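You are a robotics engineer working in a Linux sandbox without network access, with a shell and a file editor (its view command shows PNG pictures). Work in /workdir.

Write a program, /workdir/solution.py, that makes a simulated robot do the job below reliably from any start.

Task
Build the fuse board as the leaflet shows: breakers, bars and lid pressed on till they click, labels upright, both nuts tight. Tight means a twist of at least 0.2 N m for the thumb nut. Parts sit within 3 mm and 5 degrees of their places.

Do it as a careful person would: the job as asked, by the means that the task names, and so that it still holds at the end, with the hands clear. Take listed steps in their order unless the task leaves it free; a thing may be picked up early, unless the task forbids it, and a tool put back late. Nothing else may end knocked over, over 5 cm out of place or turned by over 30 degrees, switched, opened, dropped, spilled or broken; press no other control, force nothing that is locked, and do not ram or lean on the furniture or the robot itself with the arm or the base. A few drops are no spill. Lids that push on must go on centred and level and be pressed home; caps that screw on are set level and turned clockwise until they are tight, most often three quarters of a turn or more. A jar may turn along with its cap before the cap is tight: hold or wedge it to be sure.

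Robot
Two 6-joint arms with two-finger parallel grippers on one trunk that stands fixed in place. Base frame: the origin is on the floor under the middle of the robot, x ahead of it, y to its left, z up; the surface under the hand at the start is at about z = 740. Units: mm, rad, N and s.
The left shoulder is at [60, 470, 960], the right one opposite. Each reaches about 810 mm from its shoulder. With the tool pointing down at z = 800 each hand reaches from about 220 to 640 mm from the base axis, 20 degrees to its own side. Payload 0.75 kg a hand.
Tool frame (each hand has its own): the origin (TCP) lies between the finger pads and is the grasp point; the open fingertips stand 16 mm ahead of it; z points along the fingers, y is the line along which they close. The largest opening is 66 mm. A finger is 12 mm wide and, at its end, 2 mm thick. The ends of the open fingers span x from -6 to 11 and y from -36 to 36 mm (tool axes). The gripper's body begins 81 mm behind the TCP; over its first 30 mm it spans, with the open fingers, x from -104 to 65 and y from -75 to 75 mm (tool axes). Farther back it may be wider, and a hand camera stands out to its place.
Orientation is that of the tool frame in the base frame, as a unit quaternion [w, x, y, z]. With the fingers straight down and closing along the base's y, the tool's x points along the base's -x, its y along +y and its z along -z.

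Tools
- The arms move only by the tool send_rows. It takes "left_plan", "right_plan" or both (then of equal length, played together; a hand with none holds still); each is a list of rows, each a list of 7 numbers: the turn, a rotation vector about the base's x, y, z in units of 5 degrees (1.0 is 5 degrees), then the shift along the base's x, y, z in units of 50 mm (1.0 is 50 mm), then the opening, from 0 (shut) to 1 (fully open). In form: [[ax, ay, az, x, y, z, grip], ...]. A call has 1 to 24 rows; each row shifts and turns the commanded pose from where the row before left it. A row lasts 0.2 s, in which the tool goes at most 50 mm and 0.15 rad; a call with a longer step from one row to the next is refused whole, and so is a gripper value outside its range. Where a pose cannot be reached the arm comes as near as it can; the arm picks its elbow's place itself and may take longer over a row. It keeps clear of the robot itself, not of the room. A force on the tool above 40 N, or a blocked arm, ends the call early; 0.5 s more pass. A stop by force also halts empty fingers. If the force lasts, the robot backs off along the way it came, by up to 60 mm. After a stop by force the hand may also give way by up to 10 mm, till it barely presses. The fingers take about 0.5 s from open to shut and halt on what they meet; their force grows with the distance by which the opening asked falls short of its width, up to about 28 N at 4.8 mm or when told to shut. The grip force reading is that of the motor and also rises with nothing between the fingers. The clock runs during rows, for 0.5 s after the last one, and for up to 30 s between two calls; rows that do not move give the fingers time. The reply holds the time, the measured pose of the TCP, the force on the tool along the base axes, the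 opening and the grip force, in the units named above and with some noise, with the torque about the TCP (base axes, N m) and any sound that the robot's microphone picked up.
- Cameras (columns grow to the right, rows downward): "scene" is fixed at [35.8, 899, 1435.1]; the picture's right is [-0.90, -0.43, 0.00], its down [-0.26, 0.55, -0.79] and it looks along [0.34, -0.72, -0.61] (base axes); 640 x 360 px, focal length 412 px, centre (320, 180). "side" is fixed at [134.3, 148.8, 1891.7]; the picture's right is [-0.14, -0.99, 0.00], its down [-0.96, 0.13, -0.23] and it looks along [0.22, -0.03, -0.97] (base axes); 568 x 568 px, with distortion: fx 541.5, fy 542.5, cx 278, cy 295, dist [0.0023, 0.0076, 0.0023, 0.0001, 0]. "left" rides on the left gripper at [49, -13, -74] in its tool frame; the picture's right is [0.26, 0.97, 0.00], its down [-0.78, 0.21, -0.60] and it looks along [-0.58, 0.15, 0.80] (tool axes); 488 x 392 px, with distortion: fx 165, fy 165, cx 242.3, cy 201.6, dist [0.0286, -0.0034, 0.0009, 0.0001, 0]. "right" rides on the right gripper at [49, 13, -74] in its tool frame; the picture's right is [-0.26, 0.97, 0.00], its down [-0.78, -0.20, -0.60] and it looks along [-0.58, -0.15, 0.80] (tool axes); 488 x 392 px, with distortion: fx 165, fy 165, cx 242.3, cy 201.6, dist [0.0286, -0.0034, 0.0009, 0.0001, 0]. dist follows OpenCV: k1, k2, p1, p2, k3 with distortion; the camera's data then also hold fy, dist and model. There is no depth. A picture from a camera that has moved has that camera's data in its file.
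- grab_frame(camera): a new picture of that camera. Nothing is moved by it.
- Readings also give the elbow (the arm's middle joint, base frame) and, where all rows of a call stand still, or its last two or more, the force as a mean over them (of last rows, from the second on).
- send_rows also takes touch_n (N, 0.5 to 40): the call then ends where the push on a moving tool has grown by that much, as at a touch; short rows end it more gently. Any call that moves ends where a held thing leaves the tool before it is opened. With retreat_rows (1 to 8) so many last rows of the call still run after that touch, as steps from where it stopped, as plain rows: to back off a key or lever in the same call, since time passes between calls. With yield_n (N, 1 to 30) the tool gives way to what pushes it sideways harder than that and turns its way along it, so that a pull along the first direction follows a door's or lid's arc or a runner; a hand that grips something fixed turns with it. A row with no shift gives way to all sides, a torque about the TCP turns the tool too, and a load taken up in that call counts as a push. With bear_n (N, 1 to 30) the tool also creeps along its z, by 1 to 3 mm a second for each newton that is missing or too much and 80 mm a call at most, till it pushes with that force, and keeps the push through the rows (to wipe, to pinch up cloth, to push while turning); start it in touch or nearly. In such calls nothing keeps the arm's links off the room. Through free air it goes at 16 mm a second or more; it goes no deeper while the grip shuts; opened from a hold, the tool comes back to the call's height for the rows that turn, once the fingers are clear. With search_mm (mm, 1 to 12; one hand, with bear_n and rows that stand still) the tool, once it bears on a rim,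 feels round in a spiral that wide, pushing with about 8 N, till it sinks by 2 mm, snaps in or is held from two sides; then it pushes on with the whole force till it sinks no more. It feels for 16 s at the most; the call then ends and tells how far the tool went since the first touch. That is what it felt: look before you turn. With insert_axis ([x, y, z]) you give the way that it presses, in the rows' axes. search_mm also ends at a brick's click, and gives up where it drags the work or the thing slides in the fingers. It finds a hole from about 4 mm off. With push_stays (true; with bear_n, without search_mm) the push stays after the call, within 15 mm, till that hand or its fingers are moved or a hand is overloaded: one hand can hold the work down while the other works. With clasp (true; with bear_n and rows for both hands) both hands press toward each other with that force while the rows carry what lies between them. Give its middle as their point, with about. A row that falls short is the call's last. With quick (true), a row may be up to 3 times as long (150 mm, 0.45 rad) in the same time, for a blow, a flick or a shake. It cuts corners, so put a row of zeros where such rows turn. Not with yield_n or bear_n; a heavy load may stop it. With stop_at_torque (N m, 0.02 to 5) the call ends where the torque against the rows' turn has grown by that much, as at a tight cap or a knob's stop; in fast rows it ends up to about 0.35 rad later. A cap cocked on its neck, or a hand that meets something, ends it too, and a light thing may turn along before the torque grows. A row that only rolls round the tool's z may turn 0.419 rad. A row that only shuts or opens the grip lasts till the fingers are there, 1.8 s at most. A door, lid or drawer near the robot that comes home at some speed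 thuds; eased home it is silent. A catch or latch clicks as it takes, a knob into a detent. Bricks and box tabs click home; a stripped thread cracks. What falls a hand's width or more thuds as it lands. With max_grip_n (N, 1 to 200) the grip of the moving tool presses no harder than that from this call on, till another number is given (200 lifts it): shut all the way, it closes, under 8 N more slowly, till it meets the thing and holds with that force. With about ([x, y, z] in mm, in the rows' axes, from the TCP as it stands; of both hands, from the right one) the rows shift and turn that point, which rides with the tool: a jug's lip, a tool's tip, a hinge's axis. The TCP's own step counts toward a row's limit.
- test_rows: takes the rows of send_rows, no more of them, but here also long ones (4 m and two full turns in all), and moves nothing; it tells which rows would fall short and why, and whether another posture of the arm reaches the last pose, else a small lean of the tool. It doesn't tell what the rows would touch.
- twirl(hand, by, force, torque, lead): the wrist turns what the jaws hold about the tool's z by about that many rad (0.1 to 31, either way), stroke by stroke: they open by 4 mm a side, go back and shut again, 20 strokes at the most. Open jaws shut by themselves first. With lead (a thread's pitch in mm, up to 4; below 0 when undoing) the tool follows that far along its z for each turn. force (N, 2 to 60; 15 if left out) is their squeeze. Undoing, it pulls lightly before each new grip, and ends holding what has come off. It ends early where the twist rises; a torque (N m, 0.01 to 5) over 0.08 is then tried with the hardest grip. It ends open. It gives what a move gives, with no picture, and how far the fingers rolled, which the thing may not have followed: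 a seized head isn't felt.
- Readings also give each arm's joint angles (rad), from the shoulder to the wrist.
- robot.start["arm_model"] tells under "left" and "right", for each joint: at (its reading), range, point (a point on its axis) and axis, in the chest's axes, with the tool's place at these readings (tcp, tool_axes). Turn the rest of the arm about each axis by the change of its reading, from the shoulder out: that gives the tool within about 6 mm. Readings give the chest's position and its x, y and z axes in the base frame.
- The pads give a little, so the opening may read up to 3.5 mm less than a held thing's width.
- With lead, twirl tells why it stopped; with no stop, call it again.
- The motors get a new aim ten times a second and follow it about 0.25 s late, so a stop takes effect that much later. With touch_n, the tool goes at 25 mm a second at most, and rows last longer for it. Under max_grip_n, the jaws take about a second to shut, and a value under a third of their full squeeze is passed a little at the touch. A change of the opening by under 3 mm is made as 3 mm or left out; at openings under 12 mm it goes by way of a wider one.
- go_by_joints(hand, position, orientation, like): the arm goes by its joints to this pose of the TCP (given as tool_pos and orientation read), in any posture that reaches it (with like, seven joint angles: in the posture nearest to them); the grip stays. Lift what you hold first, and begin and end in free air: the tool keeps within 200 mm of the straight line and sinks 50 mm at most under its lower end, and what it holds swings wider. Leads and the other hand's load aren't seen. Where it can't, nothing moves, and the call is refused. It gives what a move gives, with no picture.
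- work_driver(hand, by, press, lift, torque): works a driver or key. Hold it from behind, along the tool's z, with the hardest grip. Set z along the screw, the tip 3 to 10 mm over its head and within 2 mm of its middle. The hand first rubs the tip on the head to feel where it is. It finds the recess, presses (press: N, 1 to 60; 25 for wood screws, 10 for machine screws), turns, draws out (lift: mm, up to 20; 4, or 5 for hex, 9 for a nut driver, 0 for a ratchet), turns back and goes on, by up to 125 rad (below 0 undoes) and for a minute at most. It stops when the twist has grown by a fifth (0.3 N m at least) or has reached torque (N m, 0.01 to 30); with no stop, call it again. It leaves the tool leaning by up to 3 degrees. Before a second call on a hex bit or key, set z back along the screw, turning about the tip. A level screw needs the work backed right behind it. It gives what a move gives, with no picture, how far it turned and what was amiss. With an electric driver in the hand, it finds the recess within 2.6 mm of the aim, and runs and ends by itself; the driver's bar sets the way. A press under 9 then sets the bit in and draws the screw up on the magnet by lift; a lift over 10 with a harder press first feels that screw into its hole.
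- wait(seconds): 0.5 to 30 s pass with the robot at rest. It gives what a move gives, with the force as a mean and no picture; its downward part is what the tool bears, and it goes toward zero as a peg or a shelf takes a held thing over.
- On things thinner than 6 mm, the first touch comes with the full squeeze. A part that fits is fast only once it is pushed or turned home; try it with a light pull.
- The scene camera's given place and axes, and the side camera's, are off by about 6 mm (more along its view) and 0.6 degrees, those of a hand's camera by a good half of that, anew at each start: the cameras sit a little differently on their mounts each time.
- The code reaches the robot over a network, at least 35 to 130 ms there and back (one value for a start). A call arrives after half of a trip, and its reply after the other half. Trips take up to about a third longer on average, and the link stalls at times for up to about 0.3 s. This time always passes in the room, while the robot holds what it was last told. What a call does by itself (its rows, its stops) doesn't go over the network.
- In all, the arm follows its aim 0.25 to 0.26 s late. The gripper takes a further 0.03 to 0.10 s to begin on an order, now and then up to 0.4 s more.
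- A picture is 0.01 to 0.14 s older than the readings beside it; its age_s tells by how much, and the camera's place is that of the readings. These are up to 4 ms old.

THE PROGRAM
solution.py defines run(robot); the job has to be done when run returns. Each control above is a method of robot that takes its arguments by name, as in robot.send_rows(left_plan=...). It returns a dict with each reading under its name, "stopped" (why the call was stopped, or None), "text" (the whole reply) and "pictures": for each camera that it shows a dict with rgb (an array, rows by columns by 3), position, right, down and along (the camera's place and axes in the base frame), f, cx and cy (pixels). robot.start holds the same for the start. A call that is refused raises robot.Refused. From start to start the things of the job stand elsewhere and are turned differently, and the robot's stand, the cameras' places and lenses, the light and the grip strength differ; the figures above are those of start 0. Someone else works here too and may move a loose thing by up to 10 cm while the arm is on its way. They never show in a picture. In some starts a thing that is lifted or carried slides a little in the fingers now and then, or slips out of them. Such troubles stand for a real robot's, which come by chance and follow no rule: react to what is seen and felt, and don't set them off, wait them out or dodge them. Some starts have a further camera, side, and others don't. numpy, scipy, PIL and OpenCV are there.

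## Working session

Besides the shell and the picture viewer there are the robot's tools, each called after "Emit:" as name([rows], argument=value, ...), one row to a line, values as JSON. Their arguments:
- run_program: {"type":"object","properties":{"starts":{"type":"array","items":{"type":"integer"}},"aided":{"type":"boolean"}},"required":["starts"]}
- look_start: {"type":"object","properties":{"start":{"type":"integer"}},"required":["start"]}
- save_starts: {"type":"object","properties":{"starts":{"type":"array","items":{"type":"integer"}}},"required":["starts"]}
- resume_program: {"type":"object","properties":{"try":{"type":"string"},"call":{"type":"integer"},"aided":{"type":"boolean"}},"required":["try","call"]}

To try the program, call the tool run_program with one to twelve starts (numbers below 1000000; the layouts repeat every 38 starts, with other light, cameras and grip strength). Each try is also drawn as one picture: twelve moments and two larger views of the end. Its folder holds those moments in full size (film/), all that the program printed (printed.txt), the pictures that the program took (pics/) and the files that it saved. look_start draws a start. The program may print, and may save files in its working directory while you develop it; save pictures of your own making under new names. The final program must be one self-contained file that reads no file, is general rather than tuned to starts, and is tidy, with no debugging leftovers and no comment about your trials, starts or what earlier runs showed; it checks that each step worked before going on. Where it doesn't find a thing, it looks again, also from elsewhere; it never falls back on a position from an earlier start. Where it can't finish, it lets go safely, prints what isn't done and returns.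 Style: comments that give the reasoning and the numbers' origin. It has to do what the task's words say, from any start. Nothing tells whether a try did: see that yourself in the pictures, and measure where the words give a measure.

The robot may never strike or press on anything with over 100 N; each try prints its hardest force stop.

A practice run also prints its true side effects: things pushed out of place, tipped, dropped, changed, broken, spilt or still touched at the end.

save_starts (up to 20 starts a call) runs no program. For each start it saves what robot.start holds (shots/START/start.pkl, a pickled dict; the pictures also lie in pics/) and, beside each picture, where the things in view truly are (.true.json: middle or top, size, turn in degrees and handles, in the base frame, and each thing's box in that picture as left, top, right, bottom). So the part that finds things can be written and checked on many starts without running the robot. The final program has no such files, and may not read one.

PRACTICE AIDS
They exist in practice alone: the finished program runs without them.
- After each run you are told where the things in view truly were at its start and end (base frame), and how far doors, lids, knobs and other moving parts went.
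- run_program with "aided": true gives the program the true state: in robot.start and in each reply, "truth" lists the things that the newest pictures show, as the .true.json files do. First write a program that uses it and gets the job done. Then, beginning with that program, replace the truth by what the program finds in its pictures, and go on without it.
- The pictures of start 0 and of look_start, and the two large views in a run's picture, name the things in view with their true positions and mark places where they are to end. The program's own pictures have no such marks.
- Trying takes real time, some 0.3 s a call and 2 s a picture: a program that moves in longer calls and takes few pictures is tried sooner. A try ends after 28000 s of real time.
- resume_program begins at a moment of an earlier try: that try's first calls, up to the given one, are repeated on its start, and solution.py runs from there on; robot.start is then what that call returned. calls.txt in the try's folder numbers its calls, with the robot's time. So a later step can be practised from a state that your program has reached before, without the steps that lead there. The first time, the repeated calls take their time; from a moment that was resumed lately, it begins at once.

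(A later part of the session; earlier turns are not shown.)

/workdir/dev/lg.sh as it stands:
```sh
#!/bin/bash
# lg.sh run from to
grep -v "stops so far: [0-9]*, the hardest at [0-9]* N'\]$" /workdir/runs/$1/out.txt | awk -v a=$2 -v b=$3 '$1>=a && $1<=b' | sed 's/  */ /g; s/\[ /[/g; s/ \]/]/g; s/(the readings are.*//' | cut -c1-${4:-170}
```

```bash
cd /workdir; cat src/20_shape.py src/47_find.py
```

```text
# ---------------------------------------------------------------- shapes

# Colours (RGB) of faces that look up, in a picture whose colour cast has been taken out.
PAINT = {
    'none': (120, 120, 120), 'mat': (77, 107, 93), 'wood': (175, 145, 108), 'white': (205, 206, 208),
    'black': (42, 42, 41), 'red': (188, 60, 55), 'yellow': (235, 210, 68), 'orange': (208, 124, 58),
    'blue': (68, 108, 190), 'green': (72, 155, 92), 'grey': (140, 147, 157), 'copper': (180, 115, 66),
    'brass': (170, 136, 42), 'steel': (160, 162, 165), 'smoke': (81, 94, 84), 'hole': (14, 14, 14),
    'mirror': (130, 130, 60),
}
COLOUR = {name: k for k, name in enumerate(PAINT)}
RGB = np.array(list(PAINT.values()), np.float32)
MOST_FACES = 14


def box(xs, ys, zs, colour, solid=True):
    """A box by its spans; a lone number is a width about zero. What isn't solid is only print on a face."""
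    spans = [(-s / 2, s / 2) if np.isscalar(s) else s for s in (xs, ys, zs)]
    return np.array(list(itertools.product(*spans)), float), colour, solid


def rod(a, b, across, span, colour, axis=2, solid=True):
    """A cylinder along an axis as a prism of 12 sides, whose flats and corners miss the circle alike."""
    angle = np.arange(12) * np.pi / 6
    ring = np.c_[np.cos(angle), np.sin(angle)] * across / 2 * 1.017 + (a, b)
    return np.vstack([np.insert(ring, axis, end, 1) for end in span]), colour, solid


class Shape:
    """A union of convex pieces, with points along its edges, which are what is sought in pictures."""

    def __init__(self, pieces, step=2.5):
        self.corners = [corners for corners, _, _ in pieces]
        self.colour = np.array([COLOUR[colour] for _, colour, _ in pieces])
        self.solid = np.array([solid for _, _, solid in pieces])
        self.step = step
        self.faces = [self.faces_of(corners) for corners in self.corners]
        self.count = np.array([len(faces) for faces in self.faces])
        self.planes = np.array([np.resize(faces, (MOST_FACES, 4)) for faces in self.faces], np.float32)
        spans = [np.c_[corners.min(0), corners.max(0)] for corners in self.corners]
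        self.boxes = np.array([list(itertools.product(*span)) for span in spans])
        everything = np.vstack([c for c, solid in zip(self.corners, self.solid) if solid])
        self.hull = everything[ConvexHull(everything).vertices]
        self.middle = (everything.min(0) + everything.max(0)) / 2
        self.radius = norm(self.hull - self.middle, axis=1).max()
        self.sample_edges()
        self.sample_faces()
        self.skin = np.vstack([self.hull, self.points[::max(1, len(self.points) // 90)]])

    @staticmethod
    def faces_of(corners):
        planes = ConvexHull(corners).equations
        return planes[np.unique(planes.round(4) + 0.0, axis=0, return_index=True)[1]]

    def heights(self, points):
        """How far each point lies outside each piece, by its nearest face; below zero it is inside."""
        flat = self.planes.reshape(-1, 4)
        return (points @ flat[:, :3].T + flat[:, 3]).reshape(-1, *self.planes.shape[:2]).max(2)

    def outside(self, points):
        """How far each point is from the shape, at least."""
        return self.heights(points)[:, self.solid].min(1)

    def colour_at(self, points):
        """Colour of the last piece that holds each point, or -1."""
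        inside = self.heights(points) < 0
        last = inside.shape[1] - 1 - inside[:, ::-1].argmax(1)
        return np.where(inside.any(1), self.colour[last], -1)

    def sample_edges(self):
        rows, first = [], 0
        for corners, faces in zip(self.corners, self.faces):
            touching = np.abs(corners @ faces[:, :3].T + faces[:, 3]) < 1e-3
            for f, g in itertools.combinations(range(len(faces)), 2):
                ends = np.flatnonzero(touching[:, f] & touching[:, g])
                if len(ends) == 2:
                    length = norm(corners[ends[0]] - corners[ends[1]])
                    n = int(length / self.step + 0.8) if length < 1 else max(1, round(length / self.step))
                    rows += [(*(ends + first), (k + .5) / n, length / n, *faces[f, :3], *faces[g, :3])
                             for k in range(n)]
            first += len(corners)
        rows = np.array(rows)
        corners = np.vstack(self.corners)
        a, b = corners[rows[:, 0].astype(int)], corners[rows[:, 1].astype(int)]
        points, n1, n2 = a + (b - a) * rows[:, 2:3], rows[:, 4:7], rows[:, 7:10]
        # The four quarters round an edge tell a true edge from a buried one or a seam in a plain face.
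        own, one, two, out = (self.colour_at(points + 0.03 * (s * n1 + t * n2))
                              for s, t in ((-1, -1), (1, -1), (-1, 1), (1, 1)))
        buried = (one >= 0) & (two >= 0) & (out >= 0)
        seam = (out < 0) & (((one == own) & (two < 0)) | ((two == own) & (one < 0)))
        smooth = dot(n1, n2) > 0.8
        keep = ~buried & (~seam | smooth)
        keep &= np.isin(np.arange(len(rows)), np.unique(points.round(2), axis=0, return_index=True)[1])
        self.recipe = rows[keep, :3]
        self.points, self.along, self.lengths = points[keep], unit(b - a)[keep], rows[keep, 3]
        self.n1, self.n2, self.smooth = n1[keep], n2[keep], smooth[keep]
        self.hollow = (out >= 0)[keep]

    def sample_faces(self, wanted=170):
        """Spots on the outside, each with its normal, its colour and the area that it stands for."""
        hulls = [ConvexHull(corners) for corners in self.corners]
        triangles = np.vstack([hull.points[hull.simplices] for hull in hulls])
        normals = np.vstack([hull.equations[:, :3] for hull in hulls])
        areas = norm(np.cross(triangles[:, 1] - triangles[:, 0], triangles[:, 2] - triangles[:, 0]), axis=1) / 2
        # Small pieces, which tell a part's way round, get more than their share of spots.
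        share = np.sqrt(areas) / np.sqrt(areas).sum()
        chosen = np.searchsorted(np.cumsum(share), (np.arange(wanted) + 0.5) / wanted)
        spots = np.einsum('kj,kji->ki', dice.dirichlet((2, 2, 2), wanted), triangles[chosen])
        outside = self.colour_at(spots + 0.05 * normals[chosen]) < 0
        chosen, self.spots = chosen[outside], spots[outside]
        self.facing, self.areas = normals[chosen], (areas / share / wanted)[chosen]
        self.tints = self.colour_at(self.spots - 0.01 * self.facing)




# ---------------------------------------------------------------- finding the parts

# How far a paint's hue strays, as a share of its brightness. Metals mirror their surroundings.
STRAY = np.array([{'mat': .02, 'smoke': .03, 'wood': .04, 'white': .03, 'grey': .03, 'steel': .04, 'brass': .09,
                   'copper': .09}.get(name, .06) for name in PAINT], np.float32)
# The least and most brightness of a face that looks up and of one that doesn't, as shares of its paint's.
SHADES = np.log([[{'brass': (.4, 1.7), 'copper': (.55, 1.5), 'mat': (.55, 1.2), 'smoke': (.8, 1.15),
                   'black': (.4, 1.7)}.get(name, (.68, 1.3)) for name in PAINT],
                 [{'brass': (.3, 1.3), 'smoke': (.65, 1.05), 'black': (.25, 1.2)}.get(name, (.3, .95))
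                  for name in PAINT]]).astype(np.float32)
# The ways in which a part can rest on the flat, as turns from upright.
UPRIGHT, ON_SIDE, ON_BACK = [np.eye(3)], [rot(X * np.pi / 2), rot(X * -np.pi / 2)], [rot(X * np.pi)]
ON_END = [rot(Y * np.pi / 2), rot(Y * -np.pi / 2)]
RESTS = {'grommet': UPRIGHT + ON_END[:1], 'neutral': UPRIGHT + ON_END[:1], 'earth': UPRIGHT + ON_END[:1],
         'sleeve': UPRIGHT + ON_SIDE[:1], 'nut': UPRIGHT, 'cover': UPRIGHT, 'lid': UPRIGHT,
         'comb': UPRIGHT + ON_END[1:] + [rot(Y * 54 * DEG)], **{kind: UPRIGHT + ON_SIDE for kind in MODULES}}
# And those that a part only comes to by a fall.
MISHAPS = {'grommet': ON_SIDE[:1], 'neutral': ON_SIDE[:1] + ON_BACK, 'earth': ON_SIDE[:1] + ON_BACK, 'sleeve': [],
           'nut': ON_SIDE[:1], 'cover': [], 'lid': ON_END[:1], 'comb': ON_BACK, **{kind: ON_END for kind in MODULES}}
# The paint by which each kind is first picked out.
TELLTALE = {'grommet': 'black', 'neutral': 'blue', 'earth': 'green', 'sleeve': 'black', 'nut': 'brass',
            'comb': 'copper', 'cover': 'white', 'lid': 'smoke', **{k: sort[1] for k, sort in MODULES.items()}}
# Poses that look much like a part's true one: a module turned about, the comb off by a tooth, the lid off along.
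HALF_TURN = pose(rot(Z * np.pi))
LOOK_ALIKES = {'comb': [pose(p=Y * y) for y in (-18, 18)], 'lid': [pose(p=Y * y) for y in (-10, 10)],
               **{kind: [HALF_TURN] for kind in MODULES if kind != 'blank'}}
# The large and plain come first, so that a small part isn't seen in a piece or a shadow of another.
TIERS = (['cover'], ['main', 'trip', 'orange', 'blue', 'green'], ['blank'], ['comb', 'neutral', 'earth'], ['nut'],
         ['grommet', 'sleeve'], ['lid'])


class Relief:
    """The height of the table and of some things on it, on a grid of 1 mm that reaches from trunk to leaflet."""

    def __init__(self, things):
        self.corner = np.array([-440, -640])
        self.map = np.full((760, 1320), MAT[2][0], np.float32)
        pieces = [place(thing.T, corners) for thing in things
                  for corners, solid in zip(thing.shape.corners, thing.shape.solid) if solid]
        for corners in sorted(pieces, key=lambda corners: corners[:, 2].max()):
            outline = cv2.convexHull(((corners[:, :2] - self.corner)[:, ::-1] * 16).astype(np.int32))
            cv2.fillConvexPoly(self.map, outline, corners[:, 2].max(), cv2.LINE_4, 4)

    def cells(self, points):
        return tuple(np.clip(points[..., k] - self.corner[k] + 0.5, 0, self.map.shape[k] - 1).astype(np.int32)
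                     for k in (0, 1))

    def under(self, points):
        return self.map[self.cells(points)]

    def level(self, shape, poses):
        return np.ptp(self.under(place(poses, shape.skin)), axis=-1) < 1

    def settle(self, shape, rests, poses):
        """Poses let down till the shape touches. On level ground it also falls into the nearest way of resting."""
        ups = np.array(rests)[:, 2]
        up = np.einsum('kij,kj->ki', poses[:, :3, :3], ups[(poses[:, 2, :3] @ ups.T).argmax(1)])
        turn = unit(np.cross(up, Z)) * (np.arccos(np.clip(up[:, 2], -1, 1)) * self.level(shape, poses))[:, None]
        poses = nudged(poses @ pose(p=shape.middle), np.c_[0 * turn, turn]) @ pose(p=-shape.middle)
        points = place(poses, shape.skin)
        return shifted(poses, Z * (self.under(points) - points[..., 2]).max(-1)[:, None])


def pixel_worth(depth):
    """A close view tells more than a far one, but far less than its many pixels would have it."""
    return np.minimum(depth / 250, 1) ** 1.5


class Evidence:
    """For every second pixel of a view: the log likelihood of each paint, on a face that looks up or not."""

    def __init__(self, view):
        self.view, self.layers = view, {}
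        grid = np.stack(np.meshgrid(np.arange(0, view.width, 2), np.arange(0, view.height, 2)), -1)
        self.columns, self.slopes = grid.shape[1], view.slopes(grid)
        self.pixels = view.image[::2, ::2].reshape(-1, 3)
        self.burnt = (view.raw[::2, ::2].max(2) > 245).ravel()
        self.likely = np.stack([self.likelihood(paint, k) for k, paint in enumerate(RGB)], 1)
        # What lies beyond the known things may have any colour, and so may a nut's side, which mirrors the ground.
        self.likely[:, [COLOUR['none'], COLOUR['mirror']]] = -1
        self.bare = self.likely[:, COLOUR['smoke']].copy()
        # The lid lets half of the light through.
        self.over_wood = self.likelihood(RGB[COLOUR['smoke']] + (RGB[COLOUR['wood']] - RGB[COLOUR['mat']]) / 2,
                                         COLOUR['smoke'])

    def likelihood(self, paint, k):
        along, bright = self.pixels @ unit(paint), norm(self.pixels, axis=1)
        stray = (STRAY[k] + 0.1 * self.burnt).astype(np.float32)
        hue = (bright ** 2 - along ** 2) / (2.5 + stray * bright) ** 2
        shade = np.log((along + 1) / norm(paint))
        low, high = SHADES[:, k, :1], SHADES[:, k, 1:]
        beyond = (np.maximum(low - shade, 0) + np.maximum(shade - high, 0)) / 0.15
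        # A paint that strays further claims each colour less. A few pixels fit nothing: glints, print, edges.
        return np.log(np.exp(-0.5 * (hue + beyond ** 2)) * (0.04 / stray) + 0.04)

    def layer(self, thing, T):
        """The pixels that a thing covers at a pose in the camera's frame, with its depth and paint at each."""
        depth, who, colour, normal = trace([(thing, T)], self.slopes)
        hit = np.flatnonzero(who == 0)
        return hit, depth[hit], colour[hit] + len(RGB) * (normal[hit] @ self.view.T[2, :3] < 0.7)

    def explain(self, things):
        """Notes the depth of the known things and how well their paints fit, pixel by pixel."""
        count = len(self.slopes)
        self.depth, paint = np.full(count, np.inf, np.float32), np.zeros(count, int)
        for thing, T in self.view.cast_of(things):
            if thing not in self.layers or np.abs(self.layers[thing][0] - T).max() > 0.002:
                self.layers[thing] = T, *self.layer(thing, T)
            _, hit, depth, paints = self.layers[thing]
            nearer = depth < self.depth[hit]
            self.depth[hit[nearer]], paint[hit[nearer]] = depth[nearer], paints[nearer]
            if thing.kind == 'table':
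                self.likely[:, COLOUR['smoke']] = np.where(paint == COLOUR['wood'], self.over_wood, self.bare)
        self.fits = self.likely.reshape(-1, count)[paint, np.arange(count)]

    def judge(self, thing):
        """How much better the picture is explained with a part than without, and the area that it shows; then
        both for its telltale paint alone."""
        hit, depth, paints = self.layer(thing, inv(self.view.T) @ thing.T)
        worth = 4 * pixel_worth(depth) * (depth < self.depth[hit] + 1)
        better = worth * (self.likely.reshape(-1, len(self.fits))[paints, hit] - self.fits[hit])
        telling = paints % len(RGB) == COLOUR[TELLTALE[thing.kind]]
        return better.sum(), worth.sum(), better @ telling, worth @ telling

    def weigh(self, shape, poses):
        """The same for a shape at many poses, roughly: from the spots on its faces."""
        T = (inv(self.view.T) @ poses).astype(np.float32)
        gain, shown = np.zeros((2, len(T)))
        middle = place(T, shape.middle)
        reach = shape.radius * self.view.f[0] / np.maximum(middle[:, 2], 1)
        some = np.flatnonzero((middle[:, 2] > 10) & self.view.shows(self.view.pixels(middle), -1.5 * reach))
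        T, turns = T[some], T[some, :3, :3].swapaxes(1, 2)
        spots = shape.spots.astype(np.float32) @ turns + T[:, None, :3, 3]
        slant = -dot(shape.facing.astype(np.float32) @ turns, spots)
        which, spot = np.nonzero((slant > 0) & (spots[..., 2] > 10))
        spots, slant = spots[which, spot], slant[which, spot]
        pixels = self.view.pixels(spots)
        inside = self.view.shows(pixels, 1.5)
        u, v = (pixels / 2 + 0.5).astype(int).T * inside
        index = v * self.columns + u
        area = (shape.areas[spot] * slant * self.view.f[0] ** 2 / spots[:, 2] ** 3
                * (inside & (spots[:, 2] < self.depth[index] + 3)))
        aside = (poses[some, 2, :3] @ shape.facing.T)[which, spot] < 0.7
        better = self.likely[aside.astype(int), shape.tints[spot], index] - self.fits[index]
        worth = area * pixel_worth(spots[:, 2])
        gain[some], shown[some] = np.bincount(which, worth * better, len(T)), np.bincount(which, worth, len(T))
        return gain, shown

    def seeds(self, colour, count):
        """Rays through pixels that this paint fits better than the known things do, and where they meet those."""
        better = self.likely[:, COLOUR[colour]].max(0) - self.fits
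        better = cv2.erode(better.reshape(-1, self.columns), np.ones((2, 2))).ravel()
        some = np.flatnonzero((better > 1) & np.isfinite(self.depth) & (self.depth > 95))
        some = dice.permutation(some)[:count]
        rays = np.c_[self.slopes[some], np.ones(len(some))] @ self.view.T[:3, :3].T
        return rays, self.view.T[2, 3] + rays[:, 2] * self.depth[some]


class Search:
    """Seeks parts in some views by their paint, among the things that are known."""

    def __init__(self, scene, evidence, fallen=False):
        self.scene, self.evidence, self.relief = scene, evidence, Relief(scene.built)
        self.rests = {kind: RESTS[kind] + MISHAPS[kind] * fallen for kind in RESTS}

    def explain(self, things):
        for e in self.evidence:
            e.explain(things)

    def weigh(self, kind, poses):
        return sum(np.array(e.weigh(SHAPES[kind], poses)) for e in self.evidence)

    def judge(self, thing):
        return sum(np.array(e.judge(thing)) for e in self.evidence)

    def trials(self, kind, count):
        """Resting poses that put a spot of the kind's telltale paint on a pixel of that paint."""
        shape, poses = SHAPES[kind], [np.zeros((0, 4, 4))]
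        marks = shape.spots[shape.tints == COLOUR[TELLTALE[kind]]]
        for e in self.evidence:
            rays, grounds = e.seeds(TELLTALE[kind], count)
            if not len(rays):
                continue
            rays, grounds = (np.repeat(a, min(count // len(a), 30), 0) for a in (rays, grounds))
            R = spin(2, dice.uniform(0, 7, len(rays))) @ dice.choice(self.rests[kind], len(rays))
            T = pose(R, Z * (np.clip(grounds, -8, 80) - (R @ shape.hull.T)[:, 2].min(1))[:, None])
            mark, eye = place(T, dice.choice(marks, len(rays))[:, None])[:, 0], e.view.T[:3, 3]
            poses.append(shifted(T, eye + rays * ((mark[:, 2] - eye[2]) / rays[:, 2])[:, None] - mark))
        poses = np.vstack(poses)
        x, y, _ = place(poses, shape.middle).T
        return poses[(x > TABLE[0][0] - 10) & (x < 170) & (y > TABLE[1][0]) & (y < TABLE[1][1])]

    def polish(self, kind, poses):
        """The resting pose near the given ones that explains the pictures best."""
        shape, rests = SHAPES[kind], self.rests[kind]
        centre, back = pose(p=shape.middle), pose(p=-shape.middle)

        def settle(middles):
            return self.relief.settle(shape, rests, middles @ back) @ centre

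        def score(middles):
            # Of two poses that fit alike, the one that tips less is the likelier.
            gain, shown = self.weigh(kind, middles @ back)
            return gain - 0.15 * shown * np.arccos(np.clip(middles[:, 2, :3] @ np.array(rests)[:, 2].T, -1, 1)).min(1)

        tip, step = min(10, 300 / shape.radius), 3 + shape.radius / 15
        middles = climb(score, settle(poses @ centre), spreads((step, step, 0), (tip, tip, 14)), 3, 10, 14, settle)
        return climb(score, middles[:30], spreads((2.5, 2.5, 0), (tip, tip, 5)), 4, 5, 20, settle)[0] @ back

    def offers(self, kind, places):
        """Poses for a part of this kind at so many likely places."""
        shape, found = SHAPES[kind], []
        poses = self.trials(kind, 2000 // (len(self.evidence) + 1) + 400)
        if len(poses):
            poses = poses[np.argsort(-self.weigh(kind, poses)[0])]
        for _ in range(places):
            if not len(poses):
                break
            near = norm(place(poses - poses[0], shape.middle), axis=1) < max(0.55 * shape.radius, 24)
            # Each way of resting is tried by itself, or the first to fit well would crowd out a better one.
            rest = (poses[:, 2, :3] @ np.array(self.rests[kind])[:, 2].T).argmax(1)
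            found += [Thing(kind, self.polish(kind, poses[near & (rest == k)][:40])) for k in np.unique(rest[near])]
            poses = poses[~near]
        return found

    def mark(self, thing):
        """How good a find is, or zero if it is none. A clean fit counts for more than a wide one."""
        gain, shown, telling, painted = self.judge(thing)
        if gain < max(0.5 * shown, 100) or telling < 0.3 * painted or self.overlaps(thing.shape, thing.T):
            return 0
        return gain * np.sqrt(gain / shown)

    def overlaps(self, shape, T):
        """Whether a shape at T would reach deep into another thing."""
        core = place(T, shape.middle + 0.6 * (shape.spots - shape.middle))
        return any((thing.shape.outside(place(inv(thing.T), core)) < 0).mean() > 0.15 for thing in self.scene.things)

    def take(self, part, T, least):
        """Puts a part at a pose found by its paint and makes that exact by its edges, if those are there."""
        belief, level = self.scene.belief, self.relief.level(part.shape, T)
        part.local, part.parent = T, self.scene.bench
        for _ in range(3):
            belief.admit(part, spreads((3, 3, 0.3), (0.5, 0.5, 5)) if level else spreads(3, 8))
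            edges = belief.fit([e.view for e in self.evidence], self.scene.things, [part], 8, 4)
            # The edges also fit where the part is taken for its look-alike; the paint tells them apart.
            poses = [part.T] + [part.T @ slip for slip in LOOK_ALIKES.get(part.kind, [])]
            gains = [self.judge(Thing(part.kind, T))[0] for T in poses]
            if not np.argmax(gains):
                break
            part.local = poses[np.argmax(gains)]
        belief.loosen(part, spreads((1, 1, 0.4), (1, 1, 2)) * (1 if level else 2))
        shown, matched = sum(e.agreement(part) for e in edges)
        if matched < (2 * least - 0.7 if part.kind == 'lid' else least) * (shown + 5):
            part.local = None
        return part.local is not None

    def find(self, parts):
        """Places those of the lost parts that the pictures show."""
        # A true find mostly shows over 0.6 of its edges, a false one under 0.5. Less is put up with at last.
        for kinds, least in itertools.product(TIERS, (0.6, 0.52, 0.4)):
            waiting = [part for part in parts if part.kind in kinds and part.local is None]
            if not waiting:
                continue
            self.explain(self.scene.things)
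            offers = []
            for kind in sorted({part.kind for part in waiting}):
                offers += self.offers(kind, 1 + sum(TELLTALE[part.kind] == TELLTALE[kind] for part in waiting))
            for mark, offer in sorted(((self.mark(o), o) for o in offers), key=lambda entry: -entry[0]):
                part = next((part for part in waiting if part.kind == offer.kind and part.local is None), None)
                if part and mark and self.mark(offer) > 0.5 * mark and self.take(part, offer.T, least):
                    self.explain(self.scene.things)
```

```bash
cd /workdir; grep -i -n -A40 'comb' runs/008_start114/out.txt | cut -c1-220 | head -80; dev/lg.sh 011_start5 0 262 175 | grep -v 'take ' | head -260
```

```text
21:    try: {0:e_bar,38:e_breaker,76:e_comb,114:e_sleeve}[start_no()](R,S,L,Rt)
22-         ~~~~~~~~~~~~~~~~~~~~~~~~~~~~~~~~~~~~~~~~~~~~~~~~~~~~~~~~~^^^^^^^^^^
23-  File "solution.py", line 23, in e_sleeve
24-    T=shifted(L.tool.chain(L.aim)[0],-Z*5);L.send(np.linspace(L.aim,L.tool.solve(T),3)[1:]);show(L,pose(ori(0),(-120,230,16)),'mat%d'%k)
25-                                           ~~~~~~^^^^^^^^^^^^^^^^^^^^^^^^^^^^^^^^^^^^^^^^^^
26-  File "/workdir/dev/x0.py", line 28, in send
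27-    try: _send(self,aims,*a,**k)
28-         ~~~~~^^^^^^^^^^^^^^^^^^
29-  File "/workdir/src/50_motion.py", line 63, in send
30-    raise Trouble(f'the {self.name} arm was stopped: {self.reply["stopped"]}')
31-Trouble: the left arm was stopped: stopped in row 2 (left hand): the force on the tool passed its limit at 40 N (the readings are from after the stop); the commanded pose is now the measured one
32-
 20 seek
 20 base [-529.8 -96.6 -748.3] grommet [-122, -133, 11] t0 | grommet [-216, 197, 11] t0 | grommet [-213, 141, 11] t0 | neutral [-210, -236, 6] t88 | earth [-239, -119, 5] t94 
 20 == grommet t 27 wall 65 wait 34 pics 8
 20 pick grommet left cost 10 at [-212.9 140.9 10.9] tilt 0 w 13 pad [0. 0. 13.5] lean 0 > 0 to [-85.2 71. 7.] True
 22 look l fixed 0.69 hand [-0.3 0.2 0.2] grommet 63/77 moved [-0.7 -0.6 2.9][-0.2 -0.3 0.1] 
 23 line err [0.4 -1.5 2.1] 
 24 line err [-1.2 -1.5 0.9] 
 25 line err [-1.7 1.5 -0.5] 
 26 holds 11.7 33.5
 29 look l fixed 0.54 hand [-0.2 -0.4 -0.3] grommet 51/61 moved [-0.2 1. -2.7][-0.5 -0.4 -0.2] part [0. 1.1 42.3][-0.7 -0.3 -0.3]
 30 line err [-0.6 -0.1 -1.4] part [-0.5 -0.2 29.6][-0. -0.1 0.2]
 31 look l fixed 0.52 hand [-1. 0.7 -0.2] grommet 51/61 moved [-1.1 0.9 -0.5][-0.9 -0.1 0.] part [-1.6 0.8 29.][-0.9 -0.2 0.2]
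 32 line err [-1.3 0.8 -2.6] part [-1.4 0.9 24.4][0.3 0.2 -0.3]
 33 line err [0.6 -1.8 4.8] part [0.7 -1.9 18.8][-0.5 -0.4 0.]
 34 line err [1.8 -2.7 19.6] part [2. -2.9 18.6][-0.8 -0.7 -0.4]
 35 press 5 F [-1.7, 0.2, 9.9] z 49.1 part [1.3 -2.4 18.6][-0.7 -0.6 0.]
 36 line err [1.1 1.6 -5.2] part [1. 1.6 25.8][0.2 0.3 0.2]
 37 look l fixed 0.57 hand [-1. 0.5 0.5] grommet 48/61 moved [-1.1 0.7 0.3][-0.6 -0.2 0.] part [-0. 2.3 26.1][-0.4 0.1 0.3]
 38 line err [1.7 0.6 -0.9] part [1.8 0.5 26.1][-0.1 -0.2 0.2]
 39 line err [0.8 -1.4 4.6] part [0.9 -1.4 18.6][-0.1 -0.3 -0.1]
 40 line err [1.9 -3. 19.3] part [2.1 -3.2 18.3][-0.8 -0.7 -0.5]
 41 press 5 F [-4.0, 2.5, 12.1] z 49.1 part [1.4 -3.4 18.3][-0.8 -0.5 -0.1]
 42 line err [0.1 3. -5.8] part [0.1 3.1 25.2][0.5 0.1 0.2]
 43 look l fixed 0.57 hand [-0.7 0.6 0.3] grommet 50/61 moved [-0.7 0.7 0.4][-0.7 0.1 -0.1] part [-0.7 3.8 25.5][-0.2 0.2 0.1]
 44 line err [0. -1.4 -0.5] part [0. -1.4 26.5][-0.1 -0.1 0.1]
 45 line err [1.1 -0.6 0.3] part [1.2 -0.7 14.3][-0.3 -0.5 0.1]
 46 line err [1.1 -0.2 0.2] part [1.1 -0.2 -0.8][0. -0.2 -0.]
 49 line err [-1.2 1.9 -4.3] 
 49 inserted False
 50 look l fixed 0.61 hand [-1.2 0.7 0.1] grommet 58/73 moved [-1.3 0.7 0.4][-0.6 -0.9 -0.9] 
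 50 lies_in True [-0.1 0.6 -0.4][-0.6 -1.1 -0.9]
 50 == grommet t 83 wall 143 wait 110 pics 14
 50 pick grommet left cost 9 at [-215.8 197.5 11.1] tilt 0 w 13 pad [0. 0. 13.5] lean 0 > 0 to [-85.3 1. 7.] True
 53 look l fixed 0.76 hand [-1.2 2.5 -0.5] grommet 65/81 moved [-0.2 -0.7 0.1][0.2 0.9 -0.5] 
 54 line err [1.3 1.1 0.7] 
 55 line err [-0.9 -0.6 0.5] 
 56 holds 12.1 32.5
 59 look l fixed 0.57 hand [-1.3 -0.4 -0.] grommet 51/66 moved [-1.2 0.2 -0.8][-0.2 -2.1 -0.3] part [2.1 -0.6 43.8][-0. -2.3 -0.6]
 60 line err [1.3 -0.4 1.3] part [1.3 -0.4 32.2][0.1 -0.2 -0.]
 61 look l fixed 0.56 hand [-0.7 0.6 0.5] grommet 56/70 moved [-0.8 0.7 0.4][-0.3 -0.3 0.] part [0.5 0.3 32.6][-0.3 -0.5 -0.]
 62 line err [0.6 0.7 -0.6] part [0.6 0.7 26.4][0.1 0. 0.1]
 63 line err [-0.5 0.2 -1.5] part [-0.6 0.2 12.5][0.1 0.1 0.]
 64 line err [-0.1 -0.6 -0.6] part [-0.1 -0.6 -1.6][-0. 0.1 -0.]
 67 line err [-0.3 0.9 -4.8] 
 67 inserted False
 68 look l fixed 0.58 hand [-1.3 0.6 -0.2] grommet 56/69 moved [-0.3 1.1 0.4][-0.2 -1.8 0.1] 
 68 lies_in True [-0.7 0.3 -1.1][-0.3 -1.7 0.1]
 68 == grommet t 115 wall 187 wait 153 pics 18
 68 pick grommet right cost 11 at [-122. -132.9 10.9] tilt 0 w 13 pad [0. 0. 13.5] lean 15 > 15 to [-85.4 -69.1 7.1] True
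 71 look r fixed 0.71 hand [0.8 -1.6 -1.2] grommet 59/68 moved [-0.6 0.3 0.6][-1.2 0.2 1.1] 
 72 line err [0.2 -0.3 -1.5] 
 73 line err [0.2 0.3 2.3] 
 74 line err [0.8 1.2 -0.9] 
 75 holds 11.9 32.9
 78 look r fixed 0.56 hand [-1. 1.2 -0.7] grommet 45/50 moved [-1. 1.4 -0.8][-0.2 -1.9 -0.3] part [-0.9 2.5 44.4][0.1 -2.1 -0.2]
 79 line err [-0.5 -0.4 -3.7] part [-0.5 -0.4 27.3][0. 0.1 -0.1]
 80 look r fixed 0.56 hand [-1. -0. 0.4] grommet 45/50 moved [-0.9 -0.1 0.4][-0.1 0.1 -0.1] part [-1.5 -0.4 27.7][-0. 0.2 -0.2]
 81 line err [1. -0.6 -3.1] part [1. -0.6 23.9][-0. 0.2 -0.1]
 82 line err [0.7 0. 0.] part [0.7 0. 14.][0.2 -0.4 -0.1]
 83 line err [-0.1 -0.3 0.4] part [-0.1 -0.4 -0.6][-0.1 -0. -0.1]
 86 line err [-0.4 -3.3 -7.] 
 86 inserted False
 87 look r fixed 0.50 hand [-1.2 0.3 0.6] grommet 52/59 moved [-1. -0.1 0.6][1.2 -1.6 -0.] 
 87 lies_in True [-1.5 -0.4 -0.4][1.1 -1.4 -0.1]
 87 == neutral t 150 wall 237 wait 201 pics 22
 87 pick neutral right cost 22 at [-210.7 -236.4 6.6] tilt 89 w 56 pad [0. 0. 19.] lean 1 > 0 to [-151.7 -262.7 6.7] False
 89 look r fixed 0.67 hand [-2.3 -2.5 -0.7] neutral 117/145 moved [0.9 0.3 -0.5][-2.7 0.9 -0.2] 
 90 line err [-0.4 -1. 0.6] 
 91 line err [0.3 1.8 1.] 
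 92 line err [1.3 0.3 0.5] 
 93 holds 54.9 32.9
 93 put
 96 look r fixed 0.62 hand [-1. -0.5 -0.1] neutral 92/135 moved [-0.6 -1. 0.8][-3.1 -2.1 -0.1] 
 97 line err [-1. 1.1 1.8] 
 100 line err [0.7 -0.7 -4.6] 
 100 pick neutral left cost 13 at [-163.7 -249.1 6.7] tilt 90 w 56 pad [-2.5 0. 19.] lean 45 > 45 to [63.6 48.9 7.] True
 104 look l fixed 0.63 hand [1.4 1.3 -1.2] neutral 110/158 moved [-0.7 -0.1 -0.8][2.4 3.9 -0.2] 
 105 line err [0.6 -0.5 1.] 
 106 line err [0.2 -1.3 0.5] 
 107 holds 54.9 32.5
 110 look l fixed 0.59 hand [-1.3 0.4 0.3] neutral 92/117 moved [0.7 0.3 -0.3][0. 4.4 0.2] part [-0.3 3.1 36.1][0. 4.3 0.5]
 111 line err [-1.4 0.5 0.2] part [-1.4 0.5 16.9][0.2 0.4 0.1]
 112 look l fixed 0.51 hand [0.4 1.1 0.] neutral 82/104 moved [0.5 1. 0.][-0.1 2.1 -0.2] part [-0.9 1.5 16.9][0.1 2.6 -0.1]
 113 line err [-0.1 0.4 0.1] part [-0.2 0.5 12.8][0.2 0.3 0.2]
 114 line err [1.3 -0.2 6.3] part [1.4 -0.2 6.2][-0.5 -0.6 0.3]
 115 press 12 F [3.8, -1.4, 9.6] z 32.2 part [0.5 0.2 3.][-1.5 0.2 0.8]
 116 press 20 F [6.0, -4.3, 17.8] z 30.8 part [1. -0.1 1.6][-2.2 0.3 0.6]
 117 press 27 F [8.5, -5.4, 23.4] z 30.3 part [1. -0.3 1.1][-2.4 0.5 0.6]
 118 press 34 F [7.2, -2.3, 27.1] z 30.9 part [1.1 -0.6 1.7][-2.5 0.4 0.6]
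 119 line err [0.6 1.3 -6.6] part [0.6 1.2 10.1][-0.6 0.3 0.2]
 120 look l fixed 0.47 hand [-0.1 0. -3.3] neutral 74/84 moved [-0.6 0.1 -3.4][0.3 0.5 -0.5] part [0. 1.3 6.7][-0.3 0.8 -0.4]
 121 line err [-1.6 -0.9 -1.9] part [-1.7 -0.8 10.8][0.6 0.4 -0.3]
 122 line err [0. -0.7 3.5] part [0. -0.7 3.3][0.2 -0.2 -0.2]
 123 press 12 F [3.2, -1.4, 8.7] z 28.2 part [-0.5 0.2 -1.1][-0.7 0.7 0.1]
 124 press 20 F [3.1, -0.8, 20.1] z 27.2 part [-0.4 -0.5 -2.][-1.1 0.5 0.1]
 125 press 27 F [1.6, 1.5, 26.4] z 26.5 part [0.3 -0.1 -2.7][-1.6 0.5 0.]
 126 press 34 F [6.3, -2.3, 30.2] z 25.8 part [0.1 -0.8 -3.5][-2.1 0.8 0.]
 129 line err [-0.5 1.4 -5.9] 
 129 inserted False
 130 look l fixed 0.55 hand [-1.1 0.1 4.5] neutral 75/116 moved [0.6 0.1 2.4][0.5 -2.1 -3.6] 
 130 lies_in True [0.6 -0.9 0.6][-1.6 -1.2 -3.6]
 130 thumb
 132 look l fixed 0.63 hand [2.1 2.6 2.6] neutral 36/60 moved [1. 0.1 -0.4][1.1 -1. 2.3] 
 133 line err [-1.6 -0.8 2.4] 
 134 press 12 F [15.1, -8.6, 15.1] z 53.1 
 135 >> ['heard: snap']
 135 press 20 F [11.4, -7.7, 17.2] z 52.1 
 137 line err [-0.5 1.6 -6.2] 
 138 look l fixed 0.67 hand [-0.9 0.3 0.4] neutral 53/83 moved [-0.3 0.2 -1.3][0.3 -0.2 1.6] 
 138 lies_in True [1.3 -0.6 -1.1][-0.1 -2.4 0.2]
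 138 == earth t 242 wall 382 wait 341 pics 31
 138 pick earth right cost 25 at [-240. -119.8 5.] tilt 93 w 33 pad [-2.5 0. 16.7] lean 13 > 0 to [-129. -172.4 6.7] False
 142 look r fixed 0.65 hand [2.1 3.4 -0.4] earth 104/161 moved [-0.1 -0.4 0.4][-6.9 1.2 -1.7] 
 143 line err [-0. 0.4 0.7] 
 144 line err [2.6 -0.6 1.1] 
 145 line err [0.3 0. 0.] 
 146 holds 33.3 32.7
 146 put
 148 look r fixed 0.72 hand [-2.6 -0.6 -0.1] earth 72/146 moved [-2.6 -0.5 -2.3][-1.8 0. -0.4] 
 149 line err [1.1 0.7 1.4] 
 152 line err [-0.3 -1.3 -5.6] 
 152 pick earth left cost 14 at [-144.3 -169.9 6.7] tilt 90 w 56 pad [-2.5 0. 19.] lean 45 > 45 to [63.5 -47.2 7.] True
 155 look l fixed 0.53 hand [-0.5 2. -2.1] earth 108/136 moved [0.3 -0.5 -0.8][0.2 0.4 0.3] 
 156 line err [-0.4 -0.4 -1.] 
 157 line err [0.2 -1.8 2.2] 
 158 line err [0.8 -2.6 2.2] 
 159 holds 54.7 33.1
 162 look l fixed 0.58 hand [0.8 0.3 3.5] earth 90/127 moved [1.8 0.1 4.5][-0. 0.6 0.2] part [2.9 1.7 38.1][0.2 0.6 -0.1]
 163 line err [1.6 -2. 4.8] part [1.7 -2. 21.7][-0.7 -0.5 0.2]
 164 look l fixed 0.54 hand [-0.5 0.8 -0.7] earth 83/128 moved [-0.7 1.1 -0.5][1.1 0.7 0.4] part [1. -0.9 21.2][0.4 0.2 0.6]
 165 line err [-1. 0.5 -3.] part [-1. 0.6 9.7][0.3 0.2 0.2]
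 166 line err [1.1 -1.5 8.4] part [1.1 -1.6 8.3][-0.1 -0.2 -0.3]
 167 press 12 F [3.6, -2.0, 15.8] z 32.5 part [1.1 0.1 6.3][-0.2 0.1 0.]
 168 press 20 F [11.8, -11.5, 22.2] z 32.4 part [0.7 -0.2 6.2][-0.5 0.2 0.]
 169 press 27 F [13.5, -11.6, 25.7] z 32.0 part [0.4 0.5 5.8][-0.5 0.2 0.3]
 170 >> ['stops so far: 1, the hardest at 40 N', 'stopped in row 4 (left hand): the force on the tool passed its limit at 40 N 
 170 !! earth: the left arm was stopped: stopped in row 4 (left hand): the force on the tool passed its limit at 40 N 
 170 recover
 171 put
 172 line err [2.8 -1.6 6.2] 
 175 look l fixed 0.71 hand [-1.3 1.5 0.5] earth 90/129 moved [-1.7 1.7 1.7][1. -0. 0.5] 
 176 line err [1.1 -0.2 3.1] 
 179 line err [0.6 2.3 1.1] 
 179 pick earth left cost 11 at [-124.7 161.7 16.7] tilt 0 w 56 pad [0. 0. 19.] lean 38 > 37 to [63.5 -47.2 6.9] True
 181 look l fixed 0.72 hand [-0.2 -0.1 0.9] earth 83/163 moved [0.3 -0.1 1.2][-1.6 -2.6 -0.7] 
 182 line err [-0.4 -0.5 1.] 
 183 line err [-0.2 0.3 1.1] 
 184 holds 55.3 32.6
 186 look l fixed 0.61 hand [-0.5 -0.6 0.6] earth 88/117 moved [0.3 -1.6 1.5][-2.5 0.1 -0.9] part [2.8 -0.7 36.][-2.8 -0.1 -1.]
 187 line err [0.9 -0.6 -1.9] part [0.9 -0.6 14.9][-0. 0.1 -0.1]
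 188 look l fixed 0.57 hand [-0.2 0.6 0.1] earth 78/144 moved [0.7 1.4 -0.3][3.4 -3.3 0.3] part [1.7 0.8 14.6][3.4 -3.2 0.2]
 189 line err [1. 1.5 -3.3] part [1. 1.5 9.6][0.3 -0.2 -0.2]
 190 line err [2.1 -0.6 4.5] part [2.2 -0.7 4.4][-0.3 -0.4 -0.]
 191 press 12 F [-1.7, 4.9, 7.9] z 33.9 part [1.1 -0.6 3.5][0.2 -0.5 -0.3]
 192 press 20 F [9.0, -6.4, 12.0] z 32.7 part [0.2 -0.8 2.3][0.6 -0.5 -0.5]
 193 press 27 F [11.2, -7.0, 16.6] z 32.5 part [-0.1 -0.5 2.1][0.8 -0.4 -0.7]
 194 press 34 F [11.1, -6.9, 20.5] z 32.0 part [-0.4 0. 1.6][1. -0.3 -0.7]
 195 line err [-0.7 1.3 -6.5] part [-0.7 1.3 10.2][0.3 0.2 -0.1]
 196 look l fixed 0.45 hand [-0.6 -0.2 0.] earth 92/148 moved [-2.1 0.1 1.6][0.6 2.8 0.5] part [-2.7 1.4 11.9][0.9 2.9 0.5]
 197 line err [-1.8 -0.1 -7.5] part [-1.9 -0.1 5.2][0.1 0.3 -0.1]
 198 line err [-0. -2.1 5.5] part [0. -2.2 5.3][-0.3 -0.4 -0.1]
 199 press 12 F [6.9, -7.4, 8.3] z 31.5 part [-0.6 -0.1 2.9][0.1 -0.2 0.1]
 200 press 20 F [-3.0, 5.4, 15.4] z 31.5 part [-2. -0.7 3.][0.4 -0. -0.]
 201 press 27 F [-2.5, 5.0, 18.9] z 31.4 part [-2.2 -0.1 2.8][0.7 0. -0.2]
 202 press 34 F [18.9, -16.6, 21.5] z 31.6 part [-1.8 -0.3 3.1][0.5 -0.1 -0.1]
 205 line err [-0.4 1. -8.3] 
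 205 inserted True
 206 look l fixed 0.57 hand [-0.6 0.2 0.4] earth 98/161 moved [1.4 1.3 2.][2.5 -4. 0.3] 
 206 lies_in True [-0.4 1.6 4.2][3.2 -4. 0.3]
 206 == main t 358 wall 571 wait 524 pics 42
 206 pick main right cost 31 at [71.8 -377.2 16.8] tilt 89 w 44 pad [0. 0. 58.5] lean 1 > 0 to [-160.3 -273.5 17.2] False
 210 look r fixed 0.48 hand [-1.5 -0. -0.8] main 203/226 moved [0.4 2.3 -2.3][0.8 0.7 0.4] 
 211 line err [2.8 -0.2 1.9] 
 212 line err [0.1 2.4 1.3] 
 213 line err [1.1 0.2 2.1] 
 214 holds 44.5 32.9
 214 put
 217 look r fixed 0.51 hand [-0.4 -0.4 -0.3] main 163/205 moved [-0.8 -0.3 2.][-0.3 -0.5 -1.] 
 218 line err [-1.8 -1.6 1.9] 
 221 line err [-1.2 -2.2 -4.8] 
 221 pick main left cost 21 at [-188.8 -248.3 17.3] tilt 90 w 44 pad [0. 0. 58.5] lean 37 > 52 to [-163.1 131.6 0.] False
 224 look l fixed 0.56 hand [0.1 1.8 0.6] main 337/369 moved [-0.9 -0.4 -0.3][-0.3 -0.3 0.3] 
 225 line err [0. 1.3 -1.4] 
 226 line err [-0.5 -1.6 1.6] 
 227 line err [-0.4 -2.1 2.] 
 228 holds 44.5 34.0
 228 put
 231 look l fixed 0.73 hand [-0.3 0.4 1.5] main 259/300 moved [-0.2 -0.7 1.2][-0.1 0.2 0.] 
 232 line err [-0.3 1.2 2.] 
 235 line err [-2.5 1.5 0.4] 
 235 pick main left cost 9 at [-162.8 132.9 37.9] tilt 0 w 44 pad [0. 0. 58.5] lean 15 > 15 to [-0.3 72.8 5.9] True
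 238 look l fixed 0.76 hand [-1.4 0.5 -0.5] main 291/329 moved [-1.6 -0. 1.3][-0. 0.5 -0.] 
 239 line err [0.2 -0.1 0.6] 
 240 line err [1.2 -0.1 0.8] 
 241 holds 44.5 33.4
 244 look l fixed 0.59 hand [-0.7 -0.5 1.5] main 222/299 moved [-0.7 0.2 0.3][-1. 0.1 -0.] part [2.3 -3.9 81.7][-1.1 0.6 0.2]
 245 line err [0.3 -0.8 -0.9] part [2.3 -3.9 40.4][-0.1 -0.1 -0.2]
 246 look l fixed 0.64 hand [-0.6 1. 0.] main 225/295 moved [-0.6 1. 0.2][-0.1 0.2 -0.] part [1.7 -2.9 40.6][-0.2 0.1 -0.3]
 247 line err [0.4 -0.1 -2.] part [2.3 -3. 35.3][0.1 0.3 0.1]
 248 line err [0.5 -0.5 -2.] part [2.3 -3.4 22.3][0. 0.3 -0.2]
 249 line err [0.6 -1. 5.4] part [0.7 -1.3 4.5][-0.4 -0.2 0.3]
 250 press 12 F [17.5, -9.1, 12.9] z 75.7 part [0.2 -1.6 2.7][-0.6 -0.3 0.]
 251 press 20 F [7.9, -4.5, 15.4] z 72.9 part [-0.2 -0. -0.1][-0.5 -0.2 -0.]
 254 line err [-2.4 0.9 -2.8] 
 254 inserted True
 255 look l fixed 0.63 hand [-0.5 0.5 0.] main 224/282 moved [-0.3 0.2 0.6][-0.8 -1.1 0.1] 
 255 lies_in True [0.2 -0.1 1.1][-1.3 -1.3 0.2]
 255 == trip t 452 wall 692 wait 639 pics 50
 255 pick trip left cost 14 at [-62.8 -214.1 38.4] tilt 0 w 44 pad [0. 0. 58.5] lean 53 > 52 to [-0.4 36.8 5.9] True
 257 look l fixed 0.57 hand [-0.3 0.7 1.] trip 306/340 moved [0.3 -0.2 -0.2][-0. -0.2 -0.] 
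 258 line err [0.2 -0.2 1.3] 
 259 line err [0.9 -0.3 4.3] 
 260 line err [-1.6 -0.5 -2.4] 
 261 holds 44.5 32.5
```

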